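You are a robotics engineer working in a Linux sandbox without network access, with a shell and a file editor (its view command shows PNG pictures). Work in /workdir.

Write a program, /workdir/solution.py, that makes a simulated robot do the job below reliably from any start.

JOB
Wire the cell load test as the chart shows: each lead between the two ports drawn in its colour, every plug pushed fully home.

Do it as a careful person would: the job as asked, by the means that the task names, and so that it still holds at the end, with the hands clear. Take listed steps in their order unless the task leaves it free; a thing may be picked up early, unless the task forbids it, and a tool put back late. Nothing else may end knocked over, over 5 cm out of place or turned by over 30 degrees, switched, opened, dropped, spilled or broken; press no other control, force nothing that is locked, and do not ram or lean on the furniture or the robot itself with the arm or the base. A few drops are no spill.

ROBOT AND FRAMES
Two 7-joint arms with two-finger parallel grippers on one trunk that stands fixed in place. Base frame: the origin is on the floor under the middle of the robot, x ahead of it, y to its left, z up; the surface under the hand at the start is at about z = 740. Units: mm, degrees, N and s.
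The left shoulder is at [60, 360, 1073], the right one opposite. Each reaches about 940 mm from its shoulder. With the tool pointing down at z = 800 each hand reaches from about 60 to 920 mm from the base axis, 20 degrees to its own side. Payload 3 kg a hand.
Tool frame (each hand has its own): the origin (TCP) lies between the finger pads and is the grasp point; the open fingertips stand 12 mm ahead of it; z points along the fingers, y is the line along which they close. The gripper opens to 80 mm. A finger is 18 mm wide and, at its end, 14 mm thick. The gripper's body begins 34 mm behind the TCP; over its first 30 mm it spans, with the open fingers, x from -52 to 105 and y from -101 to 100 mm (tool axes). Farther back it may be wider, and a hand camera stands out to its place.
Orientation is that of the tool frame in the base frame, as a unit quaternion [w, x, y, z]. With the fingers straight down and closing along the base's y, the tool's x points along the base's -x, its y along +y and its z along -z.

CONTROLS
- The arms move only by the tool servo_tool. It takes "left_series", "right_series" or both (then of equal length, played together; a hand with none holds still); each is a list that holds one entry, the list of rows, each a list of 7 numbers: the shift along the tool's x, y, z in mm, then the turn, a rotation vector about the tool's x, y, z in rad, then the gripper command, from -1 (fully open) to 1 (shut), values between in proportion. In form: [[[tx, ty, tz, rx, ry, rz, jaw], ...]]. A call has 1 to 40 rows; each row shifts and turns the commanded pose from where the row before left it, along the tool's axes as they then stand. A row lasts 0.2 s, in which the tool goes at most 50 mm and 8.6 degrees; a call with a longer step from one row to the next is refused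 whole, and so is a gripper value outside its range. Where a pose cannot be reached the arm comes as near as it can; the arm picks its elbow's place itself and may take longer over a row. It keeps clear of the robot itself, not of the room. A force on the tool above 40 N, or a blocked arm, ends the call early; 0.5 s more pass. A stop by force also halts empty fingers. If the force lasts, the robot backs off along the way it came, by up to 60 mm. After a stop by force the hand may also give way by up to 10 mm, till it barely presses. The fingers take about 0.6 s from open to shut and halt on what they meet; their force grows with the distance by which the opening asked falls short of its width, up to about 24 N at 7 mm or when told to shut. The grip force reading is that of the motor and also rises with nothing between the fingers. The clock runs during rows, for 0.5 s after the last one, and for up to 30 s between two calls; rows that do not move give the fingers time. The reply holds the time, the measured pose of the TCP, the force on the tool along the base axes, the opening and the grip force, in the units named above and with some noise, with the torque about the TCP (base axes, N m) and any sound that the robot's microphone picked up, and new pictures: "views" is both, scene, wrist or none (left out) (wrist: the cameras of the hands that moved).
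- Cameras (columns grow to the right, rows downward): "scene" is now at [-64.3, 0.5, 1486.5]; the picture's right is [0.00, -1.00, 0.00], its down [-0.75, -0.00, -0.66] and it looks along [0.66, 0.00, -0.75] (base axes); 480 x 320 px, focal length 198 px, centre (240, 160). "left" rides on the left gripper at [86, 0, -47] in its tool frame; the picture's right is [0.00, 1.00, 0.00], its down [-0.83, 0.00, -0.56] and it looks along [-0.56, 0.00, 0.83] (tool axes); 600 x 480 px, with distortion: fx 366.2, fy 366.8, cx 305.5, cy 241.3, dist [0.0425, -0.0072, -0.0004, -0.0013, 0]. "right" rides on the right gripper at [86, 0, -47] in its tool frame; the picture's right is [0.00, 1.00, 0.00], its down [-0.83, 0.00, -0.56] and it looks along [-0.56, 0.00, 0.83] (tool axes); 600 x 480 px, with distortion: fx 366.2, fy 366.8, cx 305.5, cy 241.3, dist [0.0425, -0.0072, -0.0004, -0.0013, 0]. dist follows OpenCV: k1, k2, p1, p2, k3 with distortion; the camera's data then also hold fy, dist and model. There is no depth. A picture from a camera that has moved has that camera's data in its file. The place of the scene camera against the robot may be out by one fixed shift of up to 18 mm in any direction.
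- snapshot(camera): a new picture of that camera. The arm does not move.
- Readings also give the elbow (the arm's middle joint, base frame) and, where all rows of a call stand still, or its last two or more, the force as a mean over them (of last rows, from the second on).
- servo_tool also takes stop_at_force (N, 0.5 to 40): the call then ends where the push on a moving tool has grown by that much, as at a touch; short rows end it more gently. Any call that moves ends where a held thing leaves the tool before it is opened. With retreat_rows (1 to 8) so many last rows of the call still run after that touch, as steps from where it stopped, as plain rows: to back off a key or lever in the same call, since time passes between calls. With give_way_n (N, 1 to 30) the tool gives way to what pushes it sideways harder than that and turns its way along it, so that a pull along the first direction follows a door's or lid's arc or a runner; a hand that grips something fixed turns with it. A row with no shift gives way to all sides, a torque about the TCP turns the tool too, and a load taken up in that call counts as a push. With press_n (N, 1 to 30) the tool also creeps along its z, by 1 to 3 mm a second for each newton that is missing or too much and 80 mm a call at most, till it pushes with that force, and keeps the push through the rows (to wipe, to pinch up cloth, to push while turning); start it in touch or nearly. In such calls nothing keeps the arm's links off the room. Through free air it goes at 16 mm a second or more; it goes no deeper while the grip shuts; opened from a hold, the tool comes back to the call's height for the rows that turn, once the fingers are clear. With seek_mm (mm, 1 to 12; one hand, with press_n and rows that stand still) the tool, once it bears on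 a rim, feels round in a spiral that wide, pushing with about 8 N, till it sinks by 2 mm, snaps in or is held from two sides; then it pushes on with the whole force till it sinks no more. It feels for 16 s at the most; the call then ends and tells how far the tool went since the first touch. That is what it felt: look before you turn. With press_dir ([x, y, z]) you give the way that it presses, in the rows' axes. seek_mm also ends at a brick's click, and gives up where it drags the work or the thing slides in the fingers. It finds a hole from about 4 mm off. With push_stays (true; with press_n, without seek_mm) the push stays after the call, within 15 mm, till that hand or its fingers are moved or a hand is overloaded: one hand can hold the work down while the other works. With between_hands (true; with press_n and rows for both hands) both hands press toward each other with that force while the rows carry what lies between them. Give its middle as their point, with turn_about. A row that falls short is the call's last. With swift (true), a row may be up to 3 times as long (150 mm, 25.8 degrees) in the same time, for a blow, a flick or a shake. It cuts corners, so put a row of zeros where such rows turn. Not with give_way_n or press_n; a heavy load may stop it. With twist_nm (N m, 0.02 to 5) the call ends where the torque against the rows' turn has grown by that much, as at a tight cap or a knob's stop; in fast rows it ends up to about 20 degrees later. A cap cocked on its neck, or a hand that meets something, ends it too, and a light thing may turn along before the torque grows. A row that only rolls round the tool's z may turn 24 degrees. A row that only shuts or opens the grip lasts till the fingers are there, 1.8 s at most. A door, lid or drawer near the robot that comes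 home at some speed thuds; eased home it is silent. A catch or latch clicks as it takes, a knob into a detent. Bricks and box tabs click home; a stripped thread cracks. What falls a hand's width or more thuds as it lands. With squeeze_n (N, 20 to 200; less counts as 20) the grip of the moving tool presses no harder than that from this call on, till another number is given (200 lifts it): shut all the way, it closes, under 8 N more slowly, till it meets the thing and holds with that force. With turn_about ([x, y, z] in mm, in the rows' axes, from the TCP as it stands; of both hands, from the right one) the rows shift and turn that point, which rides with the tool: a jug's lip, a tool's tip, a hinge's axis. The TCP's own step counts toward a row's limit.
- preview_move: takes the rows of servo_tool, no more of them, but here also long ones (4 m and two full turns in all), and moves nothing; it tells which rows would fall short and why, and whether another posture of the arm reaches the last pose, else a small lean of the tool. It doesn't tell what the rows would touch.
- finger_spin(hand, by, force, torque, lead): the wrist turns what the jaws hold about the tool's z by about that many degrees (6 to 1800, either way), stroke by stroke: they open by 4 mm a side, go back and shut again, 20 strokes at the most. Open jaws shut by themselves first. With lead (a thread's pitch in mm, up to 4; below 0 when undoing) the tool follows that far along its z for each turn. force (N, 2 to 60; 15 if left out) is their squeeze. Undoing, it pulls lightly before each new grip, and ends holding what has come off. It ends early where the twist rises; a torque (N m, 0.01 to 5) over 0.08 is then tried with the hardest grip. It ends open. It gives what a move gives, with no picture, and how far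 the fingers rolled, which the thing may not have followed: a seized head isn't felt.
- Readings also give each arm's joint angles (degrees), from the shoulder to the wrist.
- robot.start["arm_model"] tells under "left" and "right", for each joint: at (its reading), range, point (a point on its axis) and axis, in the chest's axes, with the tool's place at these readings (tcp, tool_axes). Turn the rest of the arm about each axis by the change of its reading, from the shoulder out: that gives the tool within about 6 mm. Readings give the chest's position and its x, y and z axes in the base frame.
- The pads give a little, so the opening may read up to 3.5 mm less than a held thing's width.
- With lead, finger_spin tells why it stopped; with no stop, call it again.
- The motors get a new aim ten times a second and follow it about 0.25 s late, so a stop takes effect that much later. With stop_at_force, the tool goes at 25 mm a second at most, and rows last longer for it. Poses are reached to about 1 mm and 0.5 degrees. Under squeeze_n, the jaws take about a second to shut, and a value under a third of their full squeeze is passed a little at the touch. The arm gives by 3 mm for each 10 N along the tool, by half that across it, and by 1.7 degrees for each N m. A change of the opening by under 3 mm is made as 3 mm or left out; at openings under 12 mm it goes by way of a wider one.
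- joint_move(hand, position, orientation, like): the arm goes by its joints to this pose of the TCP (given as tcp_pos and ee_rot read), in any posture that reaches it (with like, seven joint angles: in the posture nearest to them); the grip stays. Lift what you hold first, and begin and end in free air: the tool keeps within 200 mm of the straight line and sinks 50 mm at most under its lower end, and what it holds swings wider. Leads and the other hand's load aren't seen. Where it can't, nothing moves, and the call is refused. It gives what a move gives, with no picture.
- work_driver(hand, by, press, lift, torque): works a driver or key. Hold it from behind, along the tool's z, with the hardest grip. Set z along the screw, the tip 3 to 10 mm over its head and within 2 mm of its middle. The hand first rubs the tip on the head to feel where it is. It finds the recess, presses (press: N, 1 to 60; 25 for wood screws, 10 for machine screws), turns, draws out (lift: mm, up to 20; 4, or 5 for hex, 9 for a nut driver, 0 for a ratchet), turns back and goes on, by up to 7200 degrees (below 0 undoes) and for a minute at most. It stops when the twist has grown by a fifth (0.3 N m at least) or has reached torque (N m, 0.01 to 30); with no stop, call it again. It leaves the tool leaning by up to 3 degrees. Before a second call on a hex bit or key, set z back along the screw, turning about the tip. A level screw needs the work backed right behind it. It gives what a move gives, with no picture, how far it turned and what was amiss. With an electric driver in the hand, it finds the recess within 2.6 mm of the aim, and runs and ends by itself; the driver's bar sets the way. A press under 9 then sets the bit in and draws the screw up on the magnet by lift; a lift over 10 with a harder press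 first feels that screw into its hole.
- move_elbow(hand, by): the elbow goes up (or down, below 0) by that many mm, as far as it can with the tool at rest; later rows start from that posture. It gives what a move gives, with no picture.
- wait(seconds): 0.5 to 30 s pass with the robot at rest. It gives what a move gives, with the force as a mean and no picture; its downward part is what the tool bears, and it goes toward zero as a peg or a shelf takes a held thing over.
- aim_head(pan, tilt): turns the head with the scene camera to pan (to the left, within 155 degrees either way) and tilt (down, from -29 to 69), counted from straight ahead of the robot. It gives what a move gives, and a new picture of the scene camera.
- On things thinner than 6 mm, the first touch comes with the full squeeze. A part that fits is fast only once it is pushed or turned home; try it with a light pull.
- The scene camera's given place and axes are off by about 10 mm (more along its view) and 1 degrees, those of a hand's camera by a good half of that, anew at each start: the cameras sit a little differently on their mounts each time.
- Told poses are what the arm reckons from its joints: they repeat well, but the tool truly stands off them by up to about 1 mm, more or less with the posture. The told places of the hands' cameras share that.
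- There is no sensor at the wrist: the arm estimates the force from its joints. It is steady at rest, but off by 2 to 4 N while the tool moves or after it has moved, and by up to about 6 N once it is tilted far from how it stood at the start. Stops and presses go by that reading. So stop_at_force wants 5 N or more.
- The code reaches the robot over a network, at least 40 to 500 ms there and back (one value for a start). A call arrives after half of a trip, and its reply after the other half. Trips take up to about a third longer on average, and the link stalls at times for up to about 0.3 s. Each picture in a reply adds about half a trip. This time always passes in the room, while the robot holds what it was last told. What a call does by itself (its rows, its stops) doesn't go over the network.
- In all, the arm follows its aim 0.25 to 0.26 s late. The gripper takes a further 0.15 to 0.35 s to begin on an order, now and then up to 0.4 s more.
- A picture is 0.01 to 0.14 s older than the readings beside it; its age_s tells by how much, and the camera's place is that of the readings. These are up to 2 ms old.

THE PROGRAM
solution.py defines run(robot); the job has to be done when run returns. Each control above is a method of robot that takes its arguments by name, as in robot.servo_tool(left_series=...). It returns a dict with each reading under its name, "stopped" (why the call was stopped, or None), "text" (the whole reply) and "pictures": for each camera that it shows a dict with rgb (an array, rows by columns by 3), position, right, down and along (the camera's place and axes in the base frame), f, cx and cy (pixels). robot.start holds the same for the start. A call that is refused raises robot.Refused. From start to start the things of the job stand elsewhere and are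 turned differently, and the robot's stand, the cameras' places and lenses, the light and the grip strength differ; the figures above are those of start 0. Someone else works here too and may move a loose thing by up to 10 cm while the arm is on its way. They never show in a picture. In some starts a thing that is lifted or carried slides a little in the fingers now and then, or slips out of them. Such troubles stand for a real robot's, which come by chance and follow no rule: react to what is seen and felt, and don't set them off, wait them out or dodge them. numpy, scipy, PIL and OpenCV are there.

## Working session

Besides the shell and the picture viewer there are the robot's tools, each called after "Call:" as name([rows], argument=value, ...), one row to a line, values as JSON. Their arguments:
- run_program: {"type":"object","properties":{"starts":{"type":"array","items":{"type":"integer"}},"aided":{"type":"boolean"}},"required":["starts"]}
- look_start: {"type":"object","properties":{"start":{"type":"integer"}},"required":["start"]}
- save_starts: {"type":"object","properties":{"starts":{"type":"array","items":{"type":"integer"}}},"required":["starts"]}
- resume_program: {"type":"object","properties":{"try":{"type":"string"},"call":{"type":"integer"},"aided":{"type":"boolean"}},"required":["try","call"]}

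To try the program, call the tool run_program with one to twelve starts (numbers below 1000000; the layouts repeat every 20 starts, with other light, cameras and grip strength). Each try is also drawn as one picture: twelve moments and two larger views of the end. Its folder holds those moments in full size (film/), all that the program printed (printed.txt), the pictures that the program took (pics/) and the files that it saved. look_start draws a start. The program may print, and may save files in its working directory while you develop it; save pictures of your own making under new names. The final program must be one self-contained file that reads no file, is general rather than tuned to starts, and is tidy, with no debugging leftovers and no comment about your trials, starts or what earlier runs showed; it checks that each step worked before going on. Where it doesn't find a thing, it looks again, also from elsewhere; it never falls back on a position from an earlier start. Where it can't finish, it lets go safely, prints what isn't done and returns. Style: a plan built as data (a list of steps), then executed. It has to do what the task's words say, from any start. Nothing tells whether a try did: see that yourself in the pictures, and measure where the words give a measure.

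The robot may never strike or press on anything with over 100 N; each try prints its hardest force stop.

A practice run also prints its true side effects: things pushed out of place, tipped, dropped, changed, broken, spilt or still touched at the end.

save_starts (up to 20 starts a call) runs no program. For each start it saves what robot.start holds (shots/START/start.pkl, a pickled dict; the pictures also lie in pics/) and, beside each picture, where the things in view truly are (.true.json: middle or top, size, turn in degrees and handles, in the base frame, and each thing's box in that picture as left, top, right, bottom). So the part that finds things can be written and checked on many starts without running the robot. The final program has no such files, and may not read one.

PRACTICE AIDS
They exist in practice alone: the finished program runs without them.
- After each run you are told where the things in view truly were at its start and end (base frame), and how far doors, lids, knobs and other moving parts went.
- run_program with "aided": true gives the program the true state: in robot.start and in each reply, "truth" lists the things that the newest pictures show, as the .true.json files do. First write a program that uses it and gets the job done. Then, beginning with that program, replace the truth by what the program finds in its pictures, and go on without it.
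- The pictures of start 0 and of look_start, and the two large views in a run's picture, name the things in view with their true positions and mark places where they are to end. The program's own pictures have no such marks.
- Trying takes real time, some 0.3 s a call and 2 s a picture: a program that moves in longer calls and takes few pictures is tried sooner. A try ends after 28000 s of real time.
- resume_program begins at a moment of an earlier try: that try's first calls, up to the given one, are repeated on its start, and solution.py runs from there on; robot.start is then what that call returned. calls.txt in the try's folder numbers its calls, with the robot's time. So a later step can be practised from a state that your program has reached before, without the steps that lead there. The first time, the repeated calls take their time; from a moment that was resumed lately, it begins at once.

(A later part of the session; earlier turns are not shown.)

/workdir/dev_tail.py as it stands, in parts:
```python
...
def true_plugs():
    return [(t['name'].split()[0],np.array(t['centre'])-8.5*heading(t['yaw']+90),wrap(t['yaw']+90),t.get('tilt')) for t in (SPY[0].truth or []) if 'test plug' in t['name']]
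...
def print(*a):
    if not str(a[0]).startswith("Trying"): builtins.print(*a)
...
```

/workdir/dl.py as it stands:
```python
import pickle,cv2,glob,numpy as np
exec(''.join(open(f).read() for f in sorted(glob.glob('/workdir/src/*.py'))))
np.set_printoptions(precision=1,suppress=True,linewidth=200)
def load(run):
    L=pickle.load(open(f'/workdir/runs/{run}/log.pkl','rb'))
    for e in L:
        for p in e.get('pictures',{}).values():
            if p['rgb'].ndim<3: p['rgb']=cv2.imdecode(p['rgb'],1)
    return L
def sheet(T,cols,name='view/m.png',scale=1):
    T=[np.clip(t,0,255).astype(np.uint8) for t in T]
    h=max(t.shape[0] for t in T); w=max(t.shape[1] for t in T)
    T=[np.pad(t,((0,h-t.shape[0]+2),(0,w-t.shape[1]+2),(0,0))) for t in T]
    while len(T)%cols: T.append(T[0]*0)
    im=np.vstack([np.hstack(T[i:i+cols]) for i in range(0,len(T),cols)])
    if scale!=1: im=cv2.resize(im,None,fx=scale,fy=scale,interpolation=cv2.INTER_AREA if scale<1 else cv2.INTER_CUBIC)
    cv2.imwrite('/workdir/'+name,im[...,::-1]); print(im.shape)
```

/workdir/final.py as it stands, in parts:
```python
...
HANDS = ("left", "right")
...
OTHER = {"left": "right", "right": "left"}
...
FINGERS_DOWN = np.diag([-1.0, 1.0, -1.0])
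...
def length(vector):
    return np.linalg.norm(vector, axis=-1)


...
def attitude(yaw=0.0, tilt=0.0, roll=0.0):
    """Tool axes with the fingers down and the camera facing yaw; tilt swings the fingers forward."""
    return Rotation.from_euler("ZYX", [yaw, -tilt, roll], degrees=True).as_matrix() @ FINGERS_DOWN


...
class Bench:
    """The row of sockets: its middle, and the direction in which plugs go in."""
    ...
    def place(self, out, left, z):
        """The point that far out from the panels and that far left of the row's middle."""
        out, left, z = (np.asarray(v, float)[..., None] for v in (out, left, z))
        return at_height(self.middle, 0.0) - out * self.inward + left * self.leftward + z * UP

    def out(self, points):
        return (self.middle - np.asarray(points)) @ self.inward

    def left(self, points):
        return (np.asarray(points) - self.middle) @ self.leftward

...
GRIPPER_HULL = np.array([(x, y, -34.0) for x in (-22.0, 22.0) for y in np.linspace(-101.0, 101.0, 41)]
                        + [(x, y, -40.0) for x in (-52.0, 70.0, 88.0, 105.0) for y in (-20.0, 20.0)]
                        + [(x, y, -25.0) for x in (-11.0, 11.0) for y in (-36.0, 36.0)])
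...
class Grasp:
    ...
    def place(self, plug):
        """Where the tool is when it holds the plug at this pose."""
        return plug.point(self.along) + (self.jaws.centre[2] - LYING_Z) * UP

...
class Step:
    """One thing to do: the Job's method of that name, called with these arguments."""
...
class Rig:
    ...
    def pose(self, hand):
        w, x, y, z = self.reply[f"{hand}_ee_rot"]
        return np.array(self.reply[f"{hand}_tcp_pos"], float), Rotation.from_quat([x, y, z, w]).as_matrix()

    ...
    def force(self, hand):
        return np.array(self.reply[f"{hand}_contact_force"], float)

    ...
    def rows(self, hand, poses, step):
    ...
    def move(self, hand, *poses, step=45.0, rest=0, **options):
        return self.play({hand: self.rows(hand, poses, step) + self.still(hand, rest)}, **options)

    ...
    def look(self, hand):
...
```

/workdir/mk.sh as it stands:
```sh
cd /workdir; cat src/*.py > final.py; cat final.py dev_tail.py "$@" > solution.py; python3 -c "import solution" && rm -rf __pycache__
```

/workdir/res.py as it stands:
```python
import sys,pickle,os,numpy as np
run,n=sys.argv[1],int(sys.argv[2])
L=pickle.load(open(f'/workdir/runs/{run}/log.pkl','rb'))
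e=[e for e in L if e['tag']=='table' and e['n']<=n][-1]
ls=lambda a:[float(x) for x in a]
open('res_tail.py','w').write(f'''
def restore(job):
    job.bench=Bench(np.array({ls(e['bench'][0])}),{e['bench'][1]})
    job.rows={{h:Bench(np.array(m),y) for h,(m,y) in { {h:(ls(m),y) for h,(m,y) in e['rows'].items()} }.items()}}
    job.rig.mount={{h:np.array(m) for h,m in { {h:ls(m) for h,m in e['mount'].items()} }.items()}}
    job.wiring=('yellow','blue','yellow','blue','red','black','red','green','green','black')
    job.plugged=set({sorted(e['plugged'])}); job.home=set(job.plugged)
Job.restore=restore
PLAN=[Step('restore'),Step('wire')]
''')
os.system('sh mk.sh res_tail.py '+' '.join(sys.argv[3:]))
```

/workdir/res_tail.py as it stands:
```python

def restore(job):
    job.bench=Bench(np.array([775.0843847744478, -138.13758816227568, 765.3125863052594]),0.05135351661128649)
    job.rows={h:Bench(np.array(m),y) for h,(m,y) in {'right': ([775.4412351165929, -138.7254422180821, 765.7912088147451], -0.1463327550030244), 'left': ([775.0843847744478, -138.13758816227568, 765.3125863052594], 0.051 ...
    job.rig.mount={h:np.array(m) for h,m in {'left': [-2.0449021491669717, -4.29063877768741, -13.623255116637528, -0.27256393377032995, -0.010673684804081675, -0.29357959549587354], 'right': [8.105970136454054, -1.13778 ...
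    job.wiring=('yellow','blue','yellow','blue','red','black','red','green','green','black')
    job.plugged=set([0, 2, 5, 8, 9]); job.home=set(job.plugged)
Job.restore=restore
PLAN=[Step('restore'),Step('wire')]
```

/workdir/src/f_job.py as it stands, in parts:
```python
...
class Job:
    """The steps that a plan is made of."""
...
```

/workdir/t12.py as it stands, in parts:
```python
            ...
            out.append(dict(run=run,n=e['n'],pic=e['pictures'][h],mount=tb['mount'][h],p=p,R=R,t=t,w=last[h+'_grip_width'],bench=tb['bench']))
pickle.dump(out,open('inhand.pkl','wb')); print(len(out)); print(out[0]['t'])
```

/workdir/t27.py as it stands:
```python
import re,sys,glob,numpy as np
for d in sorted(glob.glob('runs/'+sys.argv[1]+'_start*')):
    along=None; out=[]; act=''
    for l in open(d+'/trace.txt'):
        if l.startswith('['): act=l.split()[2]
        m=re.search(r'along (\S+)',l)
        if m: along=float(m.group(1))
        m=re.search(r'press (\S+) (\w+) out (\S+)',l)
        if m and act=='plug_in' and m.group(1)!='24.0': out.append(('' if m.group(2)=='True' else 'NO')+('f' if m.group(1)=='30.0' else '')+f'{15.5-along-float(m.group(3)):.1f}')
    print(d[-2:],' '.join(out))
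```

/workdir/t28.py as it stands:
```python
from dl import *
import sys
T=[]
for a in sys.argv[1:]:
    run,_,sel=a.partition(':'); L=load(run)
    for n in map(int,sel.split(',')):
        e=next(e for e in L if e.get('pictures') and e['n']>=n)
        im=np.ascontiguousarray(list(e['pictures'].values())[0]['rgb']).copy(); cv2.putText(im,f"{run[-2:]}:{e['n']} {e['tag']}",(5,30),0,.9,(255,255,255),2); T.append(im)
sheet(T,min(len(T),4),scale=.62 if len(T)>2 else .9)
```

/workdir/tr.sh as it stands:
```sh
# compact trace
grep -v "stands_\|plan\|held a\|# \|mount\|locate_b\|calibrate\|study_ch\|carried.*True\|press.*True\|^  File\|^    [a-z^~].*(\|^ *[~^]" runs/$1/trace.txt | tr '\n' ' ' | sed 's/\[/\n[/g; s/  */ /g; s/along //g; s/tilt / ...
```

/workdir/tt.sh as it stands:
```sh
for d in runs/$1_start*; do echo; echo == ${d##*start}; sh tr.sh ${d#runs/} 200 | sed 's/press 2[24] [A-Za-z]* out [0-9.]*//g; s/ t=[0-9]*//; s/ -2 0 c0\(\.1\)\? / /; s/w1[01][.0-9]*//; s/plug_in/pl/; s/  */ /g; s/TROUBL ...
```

```bash
cd /workdir && sh tt.sh 021; cat t21.py; grep -h "stands_out" runs/021_start46/trace.txt | tr '\n' ' ' | sed 's/  */ /g; s/\(\.[0-9]\)[0-9]*/\1/g'
```

```text
== 40
 [47] pl red(85,66,4) 6 l  [64] pl red(81,117,54) 4 l -2 12 c0  [83] pl blue(203,-167,6) 3 l  [100] pl blue(174,-204,-85) 1 l  [117] pl black(136,-123,15) 5 r  [134] pl black(110,-170,-55) 9 r  [162] pl green(132,202,18) 8 r -2 6 c0  [181] pl green(139,151,92) 7 r  [205] draw yellow(136,11,18)  [218] draw yellow(121,-39,20)  [231] pl yellow(220,-6,24) 0 l  [248] pl yellow(197,-40,-59) 2 l -2 0 c0.2 real 594  
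== 41
 [47] pl black(54,-152,2) 5 r  [64] pl black(46,-195,-41) 9 !! in way  [75] pl black(46,-195,-41) 9 !! in way  [86] draw black(47,-195,-41)  [99] pl black(82,-163,-44) 9 r -2 12 c0  [118] pl red(96,63,-14) 6 r  [135] pl green(82,155,72) 8 r -2 0 roll-7 c0  [152] pl green(121,114,84) 7 r  [169] pl red(49,132,41) 4 !! in way  [180] pl red(49,132,40) 4 l -2 12 c0.7 back14  [206] draw yellow(97,14,18)  [219] pl yellow(221,-21,7) 0 l back16  [237] pl yellow(180,-47,-62) 2 l  [254] pl blue(239,-114,2) 1 l  [271] pl blue(200,-91,-98) 3 r real 644  
== 42
 [47] pl black(95,-123,-21) 9 r  [64] pl black(76,-72,-10) 5 l  [81] shift green(128,212,-32) 8 l  [95] pl yellow(148,-10,-1) 0 l  [119] pl yellow(140,-58,-81) 2 l  [136] pl red(97,30,2) 6 r  [153] pl red(94,85,44) 4 l  [170] draw blue(152,-137,4)  [183] pl blue(220,-72,13) 1 l  [200] pl blue(175,-125,-84) 3 l -2 0 c0.3 press 30 False out 9.8 press 30 False out 13.3 !! the blue plug did not snap into CELL S-  [225] pl blue(178,-73,-98) 3 l  [242] shift green(101,256,-20) 8 l  [256] pl green(211,35,-96) 7 r press 30 False out 13.7 press 30 False out 13.5 !! the green plug did not snap into AMPS -  [281] pl green(188,78,-59) 7 r  [298] pl green(280,45,158) 8 r  [335] push_home 5 press 30 False out 22 real 783  
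== 43
 [63] pl black(76,-114,-15) 9 r  [87] pl yellow(98,34,7) 0 l  [104] draw yellow(80,-36,16)  [117] draw yellow(111,-40,14)  [130] pl yellow(134,-37,15) 2 r -10 0 c1.3 !! the yellow plug did not snap into CELL S+  [153] pl yellow(225,18,-89) 2 l  [170] pl black(130,68,62) 5 l -2 0 c0.2 back33 !! the black plug did not snap into CELL OUT-  [194] pl black(154,-135,13) 5 r  [222] pl red(116,60,14) 6 r  [241] shift red(149,137,7) 4 !! in way  [252] draw red(149,137,65)  [265] pl red(162,112,72) 4 l back10  [283] draw blue(159,-103,8)  [296] pl blue(192,-107,7) 3 r back9  [321] pl blue(157,-172,-82) 1 l  [338] draw green(117,181,22)  [351] pl green(199,142,27) 8 r back10  [369] pl green(181,142,101) 7 r real 874  
== 44
 [47] pl red(149,69,17) 6 r  [66] pl red(146,119,71) 4 l !! the red plug did not snap into CELL OUT+  [89] pl red(100,-49,-2) 4 r -10 0 c0.3  [106] pl blue(175,-178,37) 3 r  [125] tow blue(15,78,0)  [140] pl black(66,-137,6) 5 r  [159] pl blue(171,-108,-17) 3 r -2 0 c0.3  [176] pl blue(229,118,112) 1 r press 30 False out 25.1 press 30 False out 24 !! the blue plug did not snap into VOLTS -  [201] pl black(34,-195,-31) 9 !! in way  [212] pl black(33,-195,-32) 9 !! in way  [223] pl blue(100,111,22) 1 l  [240] draw black(33,-195,-31)  [253] pl black(78,-166,-36) 9 r  [277] draw yellow(69,24,-9)  [290] draw yellow(81,-27,-15)  [303] pl yellow(227,43,-2) 0 l  [322] pl yellow(228,1,1) 2 r back14  [342] draw green(122,220,-3)  [355] draw green(119,170,6) !! the green lead was held back  [368] draw green(180,154,-4) !! the green lead was held back  [381] pl green(203,227,4) 8 r back16  [399] pl green(169,129,126) 7 r -2 0 c0.2 back5 real 940  
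== 45
 [54] pl red(69,30,6) 4 r  [71] pl red(67,-22,6) 6 r  [88] pl black(102,-96,28) 5 r  [105] pl blue(118,-257,-7) 1 r -2 6 c0  [124] pl black(62,-156,-44) 9 r -2 12 c0  [141] pl blue(159,-146,-109) 3 r  [160] draw green(95,166,3)  [173] pl green(210,158,6) 8 r  [190] tow green(15,-194,0)  [205] pl green(238,101,42) 7 r  [222] pl green(250,-197,-164) 8 r  [246] draw yellow(160,4,22)  [259] draw yellow(138,-43,26)  [272] pl yellow(221,-16,33) 0 l  [289] pl yellow(191,-48,-53) 2 r -2 0 c0.2 real 713  
== 46
 [47] pl green(85,161,8) 8 r  [73] pl green(98,124,78) 7 r 3 12 c0  [94] pl yellow(115,-46,-15) 0 r  [113] pl yellow(118,67,-85) 2 r  [132] pl red(66,79,-44) 6 r -2 12 c0.1  [149] pl red(41,85,58) 4 r -2 0 roll-7 c0 back11  [169] pl blue(107,-216,13) 3 r  [186] pl blue(82,-234,-71) 1 r -2 0 roll7 c0  [209] draw black(168,-139,-28)  [222] pl black(146,-92,-29) 5 r  [239] pl black(212,-118,-26) 9 r back10 real 585  
== 47
 [47] pl green(107,204,-3) 8 r  [64] pl green(107,131,83) 7 r  [83] pl yellow(71,-6,-7) 0 l  [100] pl yellow(63,-37,-75) 2 r -2 0 roll7 c0  [119] pl black(166,-57,-5) 5 r  [136] pl black(163,-115,-43) 9 r back20  [154] pl red(80,59,10) 6 l  [171] pl red(84,108,44) 4 l -2 12 c0 back22  [191] pl blue(112,-245,1) 3 r  [210] pl blue(103,-239,-75) 1 r -2 12 c0 real 548  
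== 48
 [63] pl green(124,171,8) 8 r -2 12 c0  [85] pl green(124,146,90) 7 r -2 6 c0  [104] pl yellow(67,19,12) 0 l  [121] pl yellow(44,-9,-77) 2 l -6 0 roll7 c0  [138] pl red(141,80,14) 6 r back13  [156] pl red(168,125,13) 4 l  [173] draw black(148,14,-9)  [186] draw black(173,0,0)  [199] pl black(233,3,6) 9 r -10 0 c0.2  [216] pl black(182,16,88) 5 l  [237] shift blue(136,-230,26) 3 r  [251] shift blue(107,-271,-10) 3 r  [265] pl blue(160,50,93) 3 l  [282] shift blue(251,-24,148) 1 r  [296] pl blue(232,227,87) 1 l real 686  
== 49
 [47] pl yellow(52,8,-3) 0 l  [64] pl yellow(53,-12,-81) 2 l -2 0 roll7 c0  [81] pl black(126,-67,-4) 5 r  [100] pl black(125,-120,-43) 9 r  [119] draw red(145,87,-19)  [132] pl red(172,97,-14) 6 l  [162] pl red(119,101,66) 4 l  [181] pl blue(159,-193,-6) 3 r  [198] pl blue(144,-219,-82) 1 l  [217] draw green(115,183,-3)  [230] pl green(220,185,9) 8 l back19  [248] pl green(185,145,101) 7 r 3 0 c0.4 back49 !! the green lead was held back  [264] draw green(185,144,103)  [277] pl green(174,94,109) 7 r -2 0 c0.2 back20 real 636  
import pickle,glob,sys,numpy as np
np.set_printoptions(precision=0,suppress=True,linewidth=200)
for run in sorted(glob.glob('runs/'+sys.argv[1]+'*')):
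    L=[e for e in pickle.load(open(run+'/log.pkl','rb')) if e['tag']!='table']
    out=[]
    for i,e in enumerate(L):
        if e['tag']==sys.argv[2] and e.get('stopped'):
            h=max(('left','right'),key=lambda h:np.linalg.norm(np.array(e[h+'_tcp_pos'])-L[i-1][h+'_tcp_pos']))
            out.append(f"{e['n']}{h[0]} z{e[h+'_tcp_pos'][2]-740:.0f} F{np.array(e[h+'_contact_force'])}".replace('.','').replace('  ',' '))
    print(run[-2:],' | '.join(out))
 stands_out yellow 0.5 [] stands_out blue 0.0 [] stands_out yellow 0.5 [] stands_out blue 0.2 [] stands_out red 0.0 [] stands_out black -0.5 [] stands_out red 0.5 [] stands_out green 1.5 [] stands_out green 0.0 [] stands_out black -0.5 [] 
```

```bash
cd /workdir && for d in runs/021_*; do echo ${d##*start} $(grep -h "stands_out" $d/trace.txt | awk '{printf "%s ", substr($3,1,5)}'); done; python3 t27.py 021; cat > t29.py <<'E'
import pickle,sys,numpy as np
np.set_printoptions(precision=1,suppress=True,linewidth=200)
for a in sys.argv[1:]:
    run,n0,n1=a.split(':'); L=pickle.load(open(f'runs/{run}/log.pkl','rb')); tb=[e for e in L if e['tag']=='table'][0]; L=[e for e in L if e['tag']!='table']
    print(a)
    for i,e in enumerate(L):
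        if int(n0)<=e['n']<=int(n1) and e['ctl']=='servo_tool':
            p=[x for x in L[:i] if x['ctl']=='servo_tool'][-1]
            h=min(('left','right'),key=lambda h:e[h+'_tcp_pos'][2]); m=tb['rows'][h][0]; t=np.array(e[h+'_tcp_pos'])
            print(e['n'],e['tag'][:8],h[0],np.array([m[0]-t[0],t[1]-m[1],t[2]-740]),np.array(e[h+'_contact_force']).round(),e[h+'_grip_width'],e[h+'_grip_force'],(e['stopped'] or '').split('): ')[-1][:25],e.get('heard') or '')
E
python3 t29.py 021_start42:207:219 021_start42:263:275 021_start42:338:346; grep -n "# " runs/021_start44/trace.txt | grep -v "changed by\|it sank\||  *snap" | head
```

```text
40 0.0 0.0 0.5 0.25 -0.5 1.5 0.0 0.0 -0.25 -0.75
41 0.25 0.0 0.25 0.25 0.0 -0.5 0.25 0.5 0.25 0.0
42 0.75 0.0 0.25 0.0 -0.5 2.25 0.0 0.5 -0.25 0.25 0.25 0.0 0.5 0.25 0.0 1.5 0.0 0.25 -0.25 -0.25
43 0.5 0.25 0.5 0.75 0.0 0.25 0.5 0.0 0.25 1.75
44 -0.25 -0.25 0.25 0.25 -0.25 -0.75 0.25 0.25 0.5 0.25
45 0.0 -0.25 -0.25 -0.25 0.0 -0.25 0.25 0.25 0.0 0.5
46 0.5 0.0 0.5 0.25 0.0 -0.5 0.5 1.5 0.0 -0.5
47 -0.25 -0.75 -0.25 -0.25 -0.25 0.0 0.25 0.0 -0.25 -0.5
48 0.25 -0.5 0.25 0.0 -0.25 None 0.5 0.5 0.5 0.75
49 0.75 0.25 0.75 0.0 0.25 1.0 0.25 0.25 -0.5 -0.75
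40 2.6 f3.0 2.0 2.6 2.3 f2.0 f3.3 f1.7 f2.2 f3.0
41 3.9 f1.7 3.2 1.4 2.6 f7.2 1.7 0.8 2.9 f2.5
42 4.6 1.5 f2.5 1.6 3.0 2.1 3.1 NOf7.7 NOf4.2 2.0 NOf3.8 NOf4.0 1.9 f7.9
43 f2.4 1.2 1.3 f3.3 f3.4 1.2 f3.6 0.9 1.9 4.9
44 f4.2 f5.6 3.6 f4.4 2.4 NOf-7.6 NOf-6.5 2.5 f2.7 f2.7 f5.3 3.1 4.6
45 1.1 1.3 1.6 f3.2 1.5 f2.5 2.0 1.2 f1.1 1.7 1.6
46 f1.9 f1.8 f1.9 f3.0 0.3 f2.7 0.9 f-0.2 1.9 1.5
47 0.7 f3.3 1.0 f1.1 1.5 0.7 0.1 1.5 f2.2 f2.3
48 2.0 f3.1 1.5 f0.6 1.6 2.1 f3.7 0.2 0.8 0.5
49 1.4 2.8 f3.5 2.8 3.0 f3.3 2.0 f3.2 2.0 2.2
021_start42:207:219
207 carry l [45.  78.4 47.1] [-1.  1.  0.] 11.0 28.4  
208 plug_in l [45.2 77.7 33.8] [-2.  1.  1.] 11.0 28.1  
209 plug_in l [24.7 77.8 34.9] [-3.  1.  1.] 11.0 28.4 the force on the tool cha 
210 press l [ 9.9 77.8 35.3] [-3.  2.  1.] 11.0 27.8 it sank and bears again,  
211 press l [ 9.9 77.9 35.3] [-29.   7.   8.] 11.0 28.0  
212 plug_in l [37.4 77.8 34.2] [-0. -1.  2.] 11.0 28.1  
213 plug_in l [46.5 77.8 30.7] [-1.  2.  1.] 11.0 27.7  
214 plug_in l [22.9 78.2 30.3] [-2. -1.  2.] 11.0 27.0 the force on the tool cha 
215 press l [22.1 77.4 32.9] [ -7. -12.   3.] 11.0 28.2  
216 press l [13.4 77.6 31.1] [-19. -10.   4.] 11.4 28.2  
217 plug_in l [39.  86.1 30.7] [-1.  1.  1.] 11.4 28.0  
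218 carry l [179.8 -57.1  30.8] [-2.  2.  2.] 11.0 28.3  
219 lay_down l [185.2 -91.8  16.9] [-3.  1.  2.] 11.0 27.5  
021_start42:263:275
263 carry r [  44.3 -117.4   48.2] [ 0. -0.  2.] 11.0 27.9  
264 plug_in r [  45.  -118.3   35.3] [-0.  2.  3.] 11.0 27.4  
265 plug_in r [  22.  -118.    35.2] [-0. -0.  0.] 11.0 27.4 the force on the tool cha 
266 press r [  21.5 -117.5   36.3] [-10.  -4.  -8.] 11.0 28.1  
267 press r [  14.  -117.5   37.6] [-22.  -5.  -3.] 11.0 28.0  
268 plug_in r [  36.7 -115.3   41.9] [-0.  1.  0.] 11.0 28.1  
269 plug_in r [  47.5 -118.1   31.9] [0. 2. 2.] 11.0 28.0  
270 plug_in r [  36.9 -118.6   31.7] [-2.  2.  2.] 11.0 27.5 the force on the tool cha 
271 press r [  24.9 -118.    35.3] [-1.  2.  1.] 11.0 28.1 it sank and bears again,  
272 press r [  13.8 -117.9   33. ] [-22.   1.   4.] 11.0 28.0  
273 plug_in r [  39.9 -117.7   33.6] [0. 2. 4.] 11.0 28.5  
274 carry r [187.8 105.6  32.9] [0. 1. 5.] 11.0 27.1  
275 lay_down r [182.5  71.3  17.1] [-0.  1.  3.] 11.0 28.2  
021_start42:338:346
338 reach_do l [23.3 -2.4 64.3] [-1.  0.  2.] 20.5 0.1  
339 reach_do l [22.4 -1.6 34.9] [-2.  2.  1.] 20.5 0.0  
340 do l [22.5 -1.7 34.7] [-2.  2.  1.] 11.0 28.4  
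341 press l [22.  -2.6 34.1] [-30.   8.   7.] 11.0 28.5  
342 let_go l [22.  -2.5 34.2] [-3.  1. -0.] 21.3 0.1  
343 let_go l [ 15.8  -1.  169.6] [-1. -0.  2.] 21.3 0.1  
344 survey l [163.7 134.1 276.7] [-2.  1.  2.] 80.2 0.1  
345 survey l [163.8 134.2 276.3] [-2. -1.  1.] 80.2 0.1  
49:     # 131 do  | pop
86:     # 217 reach_down the force on the tool passed its limit a | None
```

```bash
cd /workdir && cat > t30.py <<'E'
import pickle,sys,glob,numpy as np
for run in sorted(glob.glob('runs/019*')+glob.glob('runs/021*')):
    L=[e for e in pickle.load(open(run+'/log.pkl','rb')) if e['tag']!='table']
    g={h:[e[h+'_grip_force'] for e in L if e['tag']=='carry' and 10<e[h+'_grip_width']<13] for h in ('left','right')}
    ph=[e['tag'][:2]+('s' if 'sank' in (e.get('stopped') or '') or 'snapped' in (e.get('stopped') or '') else '') for e in L if 'snap' in (e.get('heard') or '')]
    print(run[-2:],[round(float(np.median(v)),1) for v in g.values() if v],' '.join(ph))
E
python3 t30.py; python3 t29.py 021_start44:214:219 021_start42:305:316 021_start47:54:60; python3 t28.py 021_start42:201,257,330,340; grep -h "sank\|snap" runs/021_start47/calls.txt | head -3 | cut -c1-400
```

```text
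25 [32.8, 33.1] prs prs prs prs pr pr pr pr prs prs pr prs pr
26 [30.0, 30.1] prs pr prs prs prs prs prs pr prs prs prs pr prs pr
27 [45.1, 45.0] pr prs pr pr prs prs prs prs pr prs
28 [30.0, 29.9] pr prs prs prs prs pr prs prs prs pr
29 [31.1, 31.0] prs pr prs prs pr pr prs prs prs prs
31 [31.9, 32.0] prs prs pr pr pr pr prs prs prs prs pr pr prs prs prs
32 [26.1, 26.0] prs prs prs prs pr pr pr prs prs pr prs prs
35 [40.8, 40.8] prs prs prs prs prs prs prs pr prs prs
37 [38.0, 38.0] pr prs prs pr prs prs prs prs prs prs
38 [30.1, 30.0] pr pr prs prs prs pr prs pr pr pr prs prs prs pr prs
40 [45.0, 44.9] prs pr prs prs prs pr pr pr pr pr
41 [34.0, 34.0] prs pr prs prs prs pr prs prs prs pr
42 [28.0, 27.9] prs prs pr prs prs prs prs prs prs pr
43 [31.0, 31.0] pr prs prs pr pr prs pr prs prs prs
44 [31.1, 31.0] pr pr prs pr prs prs pr pr pr prs prs
45 [42.9, 43.0] prs prs prs pr prs pr prs prs pr prs prs
46 [39.0] pr pr pr pr prs pr prs pr prs prs
47 [33.3, 32.8] prs pr prs pr prs prs prs prs pr pr
48 [39.8, 40.0] prs pr prs pr prs prs pr prs prs prs
49 [23.0, 23.1] prs prs pr prs prs pr prs pr prs prs
021_start44:214:219
214 pick_up r [  33.4 -195.    79.6] [2. 1. 1.] 16.6 0.1  
216 reach_do r [  32.6 -196.3   46.3] [0. 0. 1.] 16.6 0.0  
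217 reach_do r [  32.6 -196.2   20.3] [1. 0. 2.] 16.6 0.0 the force on the tool pas 
218 let_go r [  32.8 -196.2   20.4] [1. 0. 1.] 20.7 0.0  
219 let_go r [  32.1 -195.8  169.5] [0. 1. 1.] 20.7 0.2  
021_start42:305:316
305 carry r [  44.  -193.7   46.9] [-0.  2.  1.] 11.0 28.0  
306 plug_in r [  45.3 -193.6   35. ] [-0.  2.  3.] 11.0 27.8  
307 plug_in r [  21.9 -194.2   35.1] [-3.  1.  3.] 11.0 27.9 the force on the tool cha 
308 press r [  20.5 -193.7   36.1] [ -7.   6. -11.] 11.0 28.2  
309 press r [  10.2 -193.6   37.4] [-26.   2.  -3.] 11.0 28.0  snap
310 let_go r [  10.3 -193.6   37.3] [-2. -1.  2.] 20.9 0.0  
311 let_go r [   9.9 -193.4   40. ] [-3. -1.  1.] 20.9 0.1 the force on the tool cha 
312 let_go r [   9.9 -193.5   39.9] [-3.  2.  2.] 21.3 0.3  
313 let_go r [   9.5 -194.7   45.2] [-3.  2.  4.] 20.9 0.0 the force on the tool cha 
314 let_go r [   9.5 -194.6   45.2] [-5.  1.  4.] 20.5 0.1  
315 let_go r [   9.1 -194.6   51.7] [-8. -0.  7.] 20.9 0.0 the force on the tool cha 
316 let_go r [   9.  -194.4   51.7] [-16.  -1.   8.] 20.5 0.1  
021_start47:54:60
54 carry r [  46.4 -195.1   46.2] [-1.  1.  1.] 10.9 32.7  
55 plug_in r [  44.9 -194.1   36.2] [-1.  0.  0.] 10.9 32.8  
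56 plug_in r [  33.8 -194.1   34.9] [-0. -0.  1.] 10.9 32.8 the force on the tool cha 
57 press r [  17.2 -194.    35.9] [-3.  1. -0.] 10.9 33.2 it sank and bears again,  snap
58 press r [  17.  -193.9   35.9] [-21.  -1.   6.] 10.9 32.9  
59 let_go r [  17.1 -193.9   35.8] [-2.  1.  0.] 21.0 0.0  
60 let_go r [  11.8 -193.9  169.4] [-1. -0.  0.] 21.0 0.0  
(299, 1493, 3)
2 2.0 s snapshot
3 2.3 s snapshot
6 7.7 s snapshot
```

View /workdir/view/m.png

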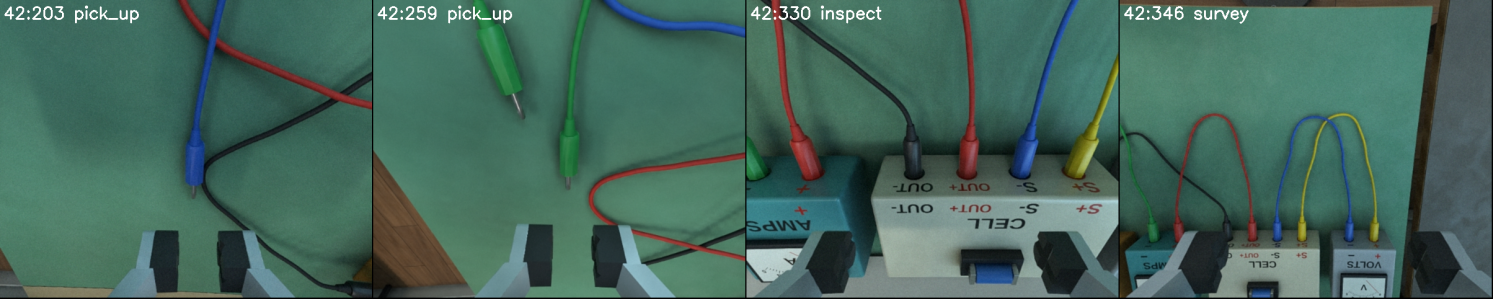

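```bash
cd /workdir && cat > exp_tail.py <<'E'

def probe(job):
    rig=job.rig; hand=min(HANDS,key=lambda h:rig.pose(h)[0][2]); rig.jaw[hand]=1.0; rig.jaw[OTHER[hand]]=-1.0
    row=job.rows[hand]
    def show(label):
        rig.look(hand); pos,ax=rig.pose(hand); t=min(true_plugs(),key=lambda t:length(t[1]-pos)); d=t[1]-pos
        builtins.print(label,'tcp out',round(float(row.out(pos)),1),'z',round(pos[2]-740,1),'plug rel',d.round(1),'yaw',round(t[2],1),'tilt',t[3],'F',rig.force(hand).round(),rig.heard)
    show('start')
    for k in range(7):
        pos,ax=rig.pose(hand); rig.move(hand,(pos+4*row.inward,ax),step=4.0,rest=2); show(k)
Job.probe=probe
PLAN=[Step('restore'),Step('probe')]
E
python3 res.py 021_start42 208 exp_tail.py
```

```text
(no output)
```

Call:
resume_program(try="021_start42", call=208, aided=true)

```text
start 42: the program ran to its end; ended at 556 s after 18 calls; force stops 0; side effects: none; picture: runs/022_start42/film.png
truly, at the start (base frame, mm): yellow test lead middle [516.0, -22.0, 743.0]; yellow test plug middle [637.0, 1.0, 746.0], turned -92.0 degrees; yellow test plug middle [636.0, -51.0, 746.0], turned -91.0 degrees; blue test lead middle [438.0, -76.0, 741.0]; blue test plug middle [561.0, -60.0, 746.0], turned -88.0 degrees; blue test plug middle [555.0, -111.0, 746.0], turned -96.0 degrees; red test lead middle [562.0, 63.0, 743.0]; red test plug middle [681.0, 94.0, 746.0], turned -88.0 degrees; red test plug middle [684.0, 42.0, 746.0], turned -87.0 degrees; green test lead middle [567.0, 305.0, 743.0]; green test plug middle [683.0, 264.0, 746.0], turned -122.0 degrees; green test plug middle [656.0, 220.0, 746.0], turned -122.0 degrees; black test lead middle [582.0, -92.0, 742.0]; black test plug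 middle [706.0, -65.0, 746.0], turned -111.0 degrees; black test plug middle [687.0, -113.0, 746.0], turned -111.0 degrees; orange director element middle [587.0, -356.0, 753.0], turned -87.0 degrees
truly, at the end (base frame, mm): yellow test lead middle [651.0, 190.0, 752.0]; yellow test plug middle [768.0, 130.0, 766.0], turned -90.0 degrees; blue test lead middle [645.0, 156.0, 749.0]; blue test plug middle [754.0, 91.0, 760.0], turned -91.0 degrees; red test lead middle [651.0, -9.0, 753.0]; red test plug middle [768.0, 50.0, 766.0], turned -90.0 degrees; red test plug middle [768.0, -66.0, 766.0], turned -90.0 degrees; green test lead middle [533.0, 271.0, 743.0]; black test lead middle [668.0, -116.0, 752.0]; black test plug middle [768.0, 10.0, 766.0], turned -90.0 degrees; black test plug middle [768.0, -222.0, 766.0], turned -90.0 degrees; green director element middle [587.0, -417.0, 753.0], turned -94.0 degrees; aerial boom middle [485.0, -566.0, 747.0], turned -90.0 degrees; black dipole element middle [587.0, -479.0, 757.0], turned -88.0 degrees; orange director element middle [587.0, -356.0, 753.0], turned -87.0 degrees; purple director element middle [587.0, -540.0, 753.0], turned -92.0 degrees
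start tcp out 45.2 z 33.6 plug rel [-7.3 -0.2 -9.6] yaw 0.0 tilt 89 F [-2.  1.  1.] 
0 tcp out 40.6 z 34.3 plug rel [ -7.9  -0.1 -10.3] yaw 0.0 tilt 89 F [-4.  0.  2.] 
1 tcp out 36.7 z 34.0 plug rel [ -7.8  -0.4 -10. ] yaw 0.0 tilt 89 F [-3.  0.  1.] 
2 tcp out 32.8 z 34.2 plug rel [ -7.7  -0.7 -10.2] yaw 0.0 tilt 89 F [-2. -0.  1.] 
3 tcp out 29.0 z 34.1 plug rel [ -7.5  -0.5 -10.1] yaw 0.0 tilt 89 F [-1. -1.  0.] 
4 tcp out 24.9 z 34.7 plug rel [-7.6 -0.6 -9.7] yaw 0.0 tilt 89 F [-3.  2.  2.] 
5 tcp out 24.5 z 34.9 plug rel [-8.  -0.2 -9.9] yaw 0.0 tilt 89 F [-15.   5.   7.] 
6 tcp out 19.2 z 34.2 plug rel [-8.3 -0.2 -9.2] yaw 0.0 tilt 93 F [-8. -0.  4.] 
Not done: CELL S-, AMPS -, LOAD +.
```

```bash
cd /workdir && python3 t29.py 021_start43:137:147 021_start43:178:187 021_start44:73:82 021_start44:183:194 | grep -v "lay_down\|let_go"; python3 t28.py 021_start43:131,171 021_start44:67,177
```

```text
021_start43:137:147
137 carry r [ 53.6 118.7  47.3] [1. 1. 3.] 11.3 31.0  
138 plug_in r [ 52.9 118.3  35. ] [-0.  2.  2.] 11.3 31.3  
139 plug_in r [ 43.8 119.2  36. ] [-3. -1.  1.] 11.3 30.6 the force on the tool cha 
140 press r [ 37.  117.8  29.2] [-3. -0.  2.] 11.3 30.7 it sank and bears again,  
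141 plug_in r [ 52.  118.1  35. ] [-0.  1.  2.] 11.3 31.1  
142 plug_in r [ 53.7 118.5  31.5] [-1.  2.  2.] 11.0 30.8  
143 plug_in r [ 42.2 118.4  30. ] [-3.  1.  1.] 11.3 30.7 the force on the tool cha 
144 press r [ 39.3 114.   27.5] [-7.  2.  2.] 11.0 31.0  
145 plug_in r [ 50.7 116.7  32. ] [1. 0. 1.] 11.0 31.1  
146 carry r [218.4  60.9  29.9] [-1. -0.  2.] 11.0 31.1  
021_start43:178:187
178 carry l [45.  -1.  46.1] [ 0. -1.  2.] 11.3 31.0  
179 plug_in l [44.1 -2.6 34.2] [-1. -0.  2.] 11.3 30.8  
180 plug_in l [31.  -2.4 33.9] [-1. -0.  2.] 11.3 31.0 the force on the tool cha 
181 press l [30.4 -5.1 39.1] [-9.  3.  2.] 11.3 30.8  
182 plug_in l [41.5 -2.  35.5] [1. 1. 1.] 11.3 30.6  
183 plug_in l [46.3 -1.6 30.5] [1. 0. 1.] 11.3 31.2  
184 plug_in l [29.5 -3.  29.9] [-1.  1.  2.] 11.3 30.8 the force on the tool cha 
185 press l [29.4 -5.3 35.2] [-10.   1.   4.] 11.3 31.5  
186 plug_in l [43.1 -2.2 32.2] [ 0. -1.  2.] 11.3 31.1  
187 carry l [ 188.3 -142.    30.6] [-1.  1.  2.] 11.3 31.3  
021_start44:73:82
73 carry l [45.4 37.5 47.6] [ 1. -0.  2.] 10.8 30.6  
74 plug_in l [44.4 37.3 35.8] [-1. -1.  1.] 10.8 31.0  
75 plug_in l [34.1 38.4 35.7] [-0. -2. -0.] 10.8 31.3 the force on the tool cha 
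76 press l [27.2 36.8 34.1] [-3. -0.  0.] 10.8 31.0 it sank and bears again,  
77 plug_in l [43.9 37.7 35.4] [ 2. -0. -0.] 10.8 31.2  
78 plug_in l [47.2 37.4 31.8] [ 1. -1.  1.] 10.8 31.0  
79 plug_in l [34.4 37.6 31.8] [-2. -1. -1.] 10.8 30.9 the force on the tool cha 
80 press l [30.1 37.7 26. ] [-2. -1.  1.] 10.8 30.5 it sank and bears again,  
81 plug_in l [45.9 38.  32.1] [ 0. -1.  1.] 10.8 31.1  
82 carry l [146.5 -63.3  33. ] [ 2. -1.  3.] 10.8 31.1  
021_start44:183:194
183 carry r [ 45.6 193.3  47.2] [-0.  0.  0.] 11.3 31.0  
184 plug_in r [ 45.2 194.2  34.8] [-1.  1.  0.] 11.3 31.1  
185 plug_in r [ 27.  193.9  36.5] [-2.  2.  0.] 11.3 30.4 the force on the tool cha 
186 press r [ 26.2 194.7  36.8] [-3.  1.  2.] 11.3 31.1 it sank and bears again,  
187 press r [ 25.8 195.   36.5] [-31.  -7.   8.] 11.3 30.7  
188 plug_in r [ 35.4 192.9  35.2] [0. 0. 1.] 11.3 31.0  
189 plug_in r [ 47.1 194.1  31.7] [1. 0. 1.] 11.3 31.2  
190 plug_in r [ 32.9 193.9  30.9] [-2.  1. -1.] 11.3 31.2 the force on the tool cha 
191 press r [ 25.8 194.1  30.3] [-0. -1.  1.] 11.3 30.7 it sank and bears again,  
192 press r [ 24.6 194.2  30.4] [-32. -11.   8.] 11.3 30.9  
193 plug_in r [ 37.2 193.3  31.6] [ 1. -0.  2.] 11.3 31.8  
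194 carry r [147.9 107.2  31.2] [0. 1. 1.] 11.3 31.2  
(299, 1493, 3)
```

View /workdir/view/m.png

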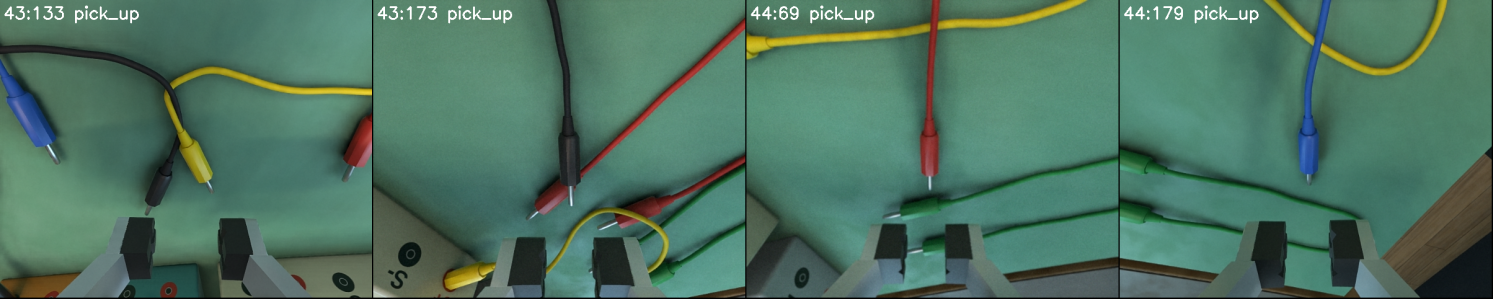

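```bash
cd /workdir && cat > t31.py <<'E'
from dl import *
import sys
D=[]
for d in sorted(glob.glob('runs/0*')):
    try: L=pickle.load(open(d+'/log.pkl','rb'))
    except Exception: continue
    tb=[e for e in L if e.get('tag')=='table' and 'mount' in e]
    if not tb: continue
    for i,e in enumerate(L):
        if e.get('tag')=='inhand' and e.get('truth') and e.get('pictures'):
            h=list(e['pictures'])[0]; p=[x for x in L[:i] if x.get('ctl')=='servo_tool'][-1]
            pos=np.array(p[h+'_tcp_pos']); T=[t for t in e['truth'] if 'test plug' in t['name']]
            if not T: continue
            t=min(T,key=lambda t:length(np.array(t['centre'])-pos))
            if length(np.array(t['centre'])-pos)>30: continue
            D.append(dict(run=d[5:],n=e['n'],pic=e['pictures'][h],mount=tb[0]['mount'][h],bench=tb[0]['bench'],pos=pos,q=p[h+'_ee_rot'],w=p[h+'_grip_width'],t=t))
pickle.dump(D,open('inhand.pkl','wb')); print(len(D),Counter(d['run'][:3] for d in D)); print(D[-1]['t'])
print(np.histogram([d['t'].get('tilt',0) for d in D],bins=[0,60,70,75,80,85,88,92,95,100,105,110,120,180]))
D.sort(key=lambda d:d['t'].get('tilt',0)); T=[]
for d in [D[0],D[2],D[5],D[len(D)//2],D[len(D)//2+1],D[-8],D[-4],D[-1]]:
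    im=cv2.imdecode(d['pic']['rgb'],1)[180:480,180:430].copy(); cv2.putText(im,str(d['t'].get('tilt')),(5,25),0,.8,(255,255,255),2); T.append(im)
sheet(T,4,scale=1.3)
E
python3 t31.py
```

```text
270 Counter({'015': 142, '011': 46, '010': 32, '009': 22, '017': 12, '018': 10, '016': 6})
{'name': 'blue test plug', 'centre': [741.0, 55.0, 780.0], 'size': [12.0, 12.0, 49.0], 'yaw': -91.0, 'tilt': 91, 'foot_top_z': [774.0, 787.0]}
(array([  0,   0,   0,   4,   2,   6, 242,  13,   3,   0,   0,   0,   0]), array([  0,  60,  70,  75,  80,  85,  88,  92,  95, 100, 105, 110, 120, 180]))
(785, 1310, 3)
```

View /workdir/view/m.png

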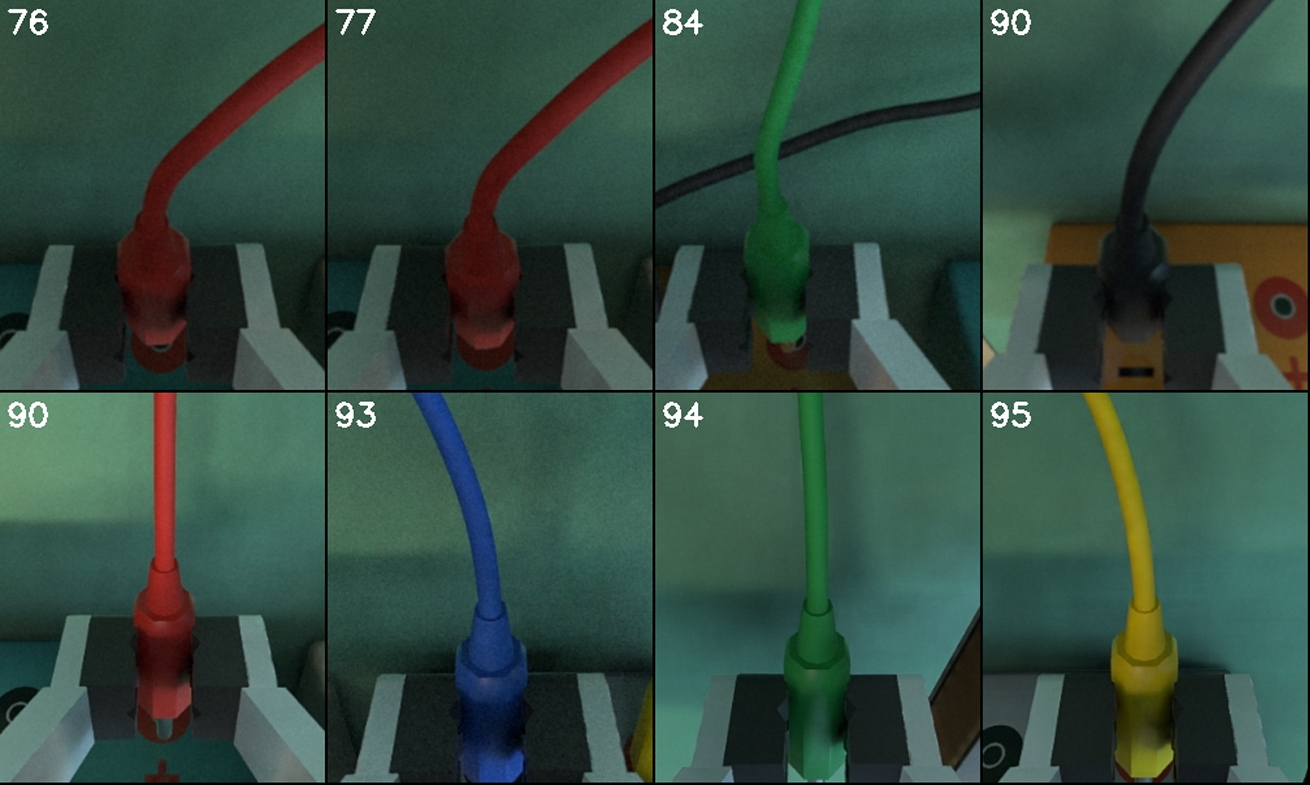

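```bash
cd /workdir && cat > t32.py <<'E'
from dl import *
import sys
for run in sorted(sum((glob.glob('runs/'+a+'*') for a in sys.argv[1:]),[])):
    L=pickle.load(open(run+'/log.pkl','rb')); tb=[e for e in L if e['tag']=='table'][0]; L=[e for e in L if e['tag']!='table']
    for i,e in enumerate(L):
        if e['tag']=='reach_down' and L[i-1]['tag']=='reach_down':
            h=min(('left','right'),key=lambda h:e[h+'_tcp_pos'][2]); b=Bench(*tb['rows'][h]); p=np.array(e[h+'_tcp_pos']); w,x,y,z=e[h+'_ee_rot']; R=Rotation.from_quat([x,y,z,w]).as_matrix()
            H=p+GRIPPER_HULL@R.T; m=(b.out(H)<1.5)&(np.abs(b.left(H))<275)
            if p[2]>765 and not e['stopped']: continue
            if not m.any() and not e['stopped']: continue
            k=np.argmin(np.where(m,H[:,2],1e4)); ang=Rotation.from_matrix(R@FINGERS_DOWN).as_euler('ZYX',degrees=True)
            if e['stopped'] or H[k,2]-740<56: print(run[5:8],run[-2:],e['n'],'STOP' if e['stopped'] else 'ok  ',np.array([b.out(p),b.left(p),p[2]-740]).round(),ang.round(),'low',np.array([b.out(H[k]),b.left(H[k]),H[k,2]-740]).round() if m.any() else '', 'tq',e[h+'_torque'] if e['stopped'] else '')
E
python3 t32.py 019 020 021
```

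```text
019 25 129 STOP [103. -97.  25.] [-72.  -6.   0.] low  tq [-0.03, 0.02, 0.01]
019 25 140 STOP [104. -97.  24.] [-72.   0.   0.] low [  1. -87.  58.] tq [-0.11, -0.25, -0.16]
019 26 97 ok   [ 97. 128.  14.] [ 76. -12.   0.] low [ -4. 119.  52.] tq 
019 26 183 ok   [  89. -231.   15.] [-69. -12.   0.] low [  -1. -212.   53.] tq 
019 26 286 STOP [191. -22.  24.] [-36.  -0.   0.] low  tq [-0.04, -0.32, -0.08]
019 27 103 ok   [ 64. -40.  16.] [-35. -12.   0.] low [ 0. 27. 54.] tq 
019 27 318 ok   [ 102. -243.   16.] [-78. -12.   0.] low [  -0. -236.   54.] tq 
019 28 162 STOP [ 45. -12.  21.] [-66.  -0.   7.] low [ -2. -15.  60.] tq [-0.09, 0.18, 0.25]
019 28 173 ok   [ 44. -12.  16.] [-64.  -0.   7.] low [ -3. -14.  56.] tq 
019 29 80 ok   [ 47. -33.  16.] [-42.  -0.   7.] low [  0. -14.  56.] tq 
019 29 160 ok   [ 98. 135.  16.] [ 65. -12.   0.] low [  1. 106.  53.] tq 
019 31 534 STOP [106.  50.  17.] [62.  0.  0.] low  tq [-0.06, -0.34, 0.05]
019 35 128 ok   [ 80. -48.  16.] [-50. -12.   0.] low [ 1. -1. 54.] tq 
019 38 254 STOP [86. 95. 18.] [-88.  -0.   7.] low [  0. 119.  62.] tq [-0.03, 0.32, 0.0]
020 26 119 ok   [ 98. 127.  16.] [ 78. -12.   0.] low [ -4. 120.  53.] tq 
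020 26 242 ok   [ 36. 238.  16.] [-4. -0. -0.] low [-18. 254.  56.] tq 
020 26 352 ok   [  90. -227.   17.] [-70. -12.   0.] low [   0. -208.   55.] tq 
020 28 105 ok   [44. -7. 15.] [-89.  -0.   7.] low [-2. 16. 55.] tq 
020 31 144 STOP [237. 237.  16.] [-99.  -0.   0.] low  tq [-0.08, -0.13, -0.16]
020 31 185 ok   [ 97. 127.  16.] [ 80. -12.  -0.] low [  0. 123.  54.] tq 
020 32 182 ok   [ 68. 101.  16.] [ 39. -13.  -0.] low [-1. 40. 54.] tq 
020 32 318 ok   [ 24. -73.  17.] [-16. -12.   0.] low [  1. -43.  55.] tq 
020 32 341 ok   [ 31. -72.  17.] [-10. -12.  -0.] low [-1. 25. 54.] tq 
021 40 69 ok   [ 82. 119.  16.] [ 53. -12.  -0.] low [ 0. 76. 54.] tq 
021 41 80 STOP [  47. -194.   20.] [-41. -12.   0.] low [  -0. -162.   58.] tq [0.0, 0.05, 0.02]
021 41 185 ok   [ 52. 130.  17.] [ 41. -12.  -0.] low [-2. 90. 56.] tq 
021 43 246 STOP [138. 139.  24.] [ 7. -0.  0.] low  tq [-0.01, 0.0, -0.18]
021 44 217 STOP [  33. -196.   20.] [-31. -12.  -0.] low [ -32. -117.   58.] tq [0.12, 0.05, 0.24]
021 44 245 ok   [  76. -168.   13.] [-34.   0.  -0.] low [  0. -97.  46.] tq 
021 44 258 ok   [  77. -166.   16.] [-36.  -0.  -0.] low [  0. -97.  50.] tq 
021 45 129 ok   [  62. -156.   16.] [-43. -12.   0.] low [  -1. -111.   54.] tq 
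021 46 78 ok   [ 96. 129.  16.] [ 77. -12.  -0.] low [ -1. 122.  53.] tq 
021 46 137 ok   [69. 81. 16.] [-43. -12.   0.] low [ -0. 133.  54.] tq 
021 46 154 ok   [41. 83. 16.] [58.  0. -7.] low [-2. 83. 55.] tq 
021 48 126 ok   [44. -4. 15.] [-89.   0.   7.] low [ -2. -26.  55.] tq 
021 49 52 ok   [53.  8. 16.] [-2. -0. -0.] low [ 0. 26. 56.] tq 
```

```bash
cd /workdir && cat > t33.py <<'E'
from dl import *
b=Bench(np.array([700.,0,766]),0.)
for name,o,l,z,yaw,tilt,roll in [('stop41',47,-194,20,-41,12,0),('stop44',33,-196,20,-31,12,0),('ok41',52,130,17,41,12,0),('ok32',24,-73,17,-16,12,0),('ok32b',31,-72,17,-10,12,0),('ok45',62,-156,16,-43,12,0),('ok26',36,238,16,-4,0,0),('ok28',44,-7,15,-89,0,7),('ok46',41,83,16,58,0,-7),('seat',22.5,-118,35.7,0,6,0)]:
    H=b.place(o,l,740+z)+GRIPPER_HULL@attitude(yaw,tilt,roll).T
    print(name,[ (lambda m:np.array([b.left(H[m][H[m,2].argmin()]),H[m,2].min()-740]).round().tolist() if m.any() else None)(b.out(H)<-k) for k in (10,20,25,30,38)])
E
python3 t33.py
```

```text
stop41 [[-150.0, 58.0], [-139.0, 58.0], [-131.0, 58.0], [-127.0, 58.0], None]
stop44 [[-151.0, 58.0], [-134.0, 58.0], [-126.0, 58.0], [-117.0, 58.0], None]
ok41 [[63.0, 55.0], [63.0, 55.0], [63.0, 55.0], None, None]
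ok32 [[-4.0, 55.0], [-66.0, 67.0], None, None, None]
ok32b [[-60.0, 67.0], None, None, None, None]
ok45 [[-99.0, 54.0], None, None, None, None]
ok26 [[214.0, 56.0], None, None, None, None]
ok28 [[-28.0, 56.0], [-28.0, 57.0], [-28.0, 58.0], [-28.0, 59.0], [-27.0, 60.0]]
ok46 [[75.0, 57.0], [69.0, 58.0], [67.0, 58.0], [64.0, 59.0], [59.0, 60.0]]
seat [[-138.0, 81.0], [-138.0, 81.0], [-138.0, 81.0], None, None]
```

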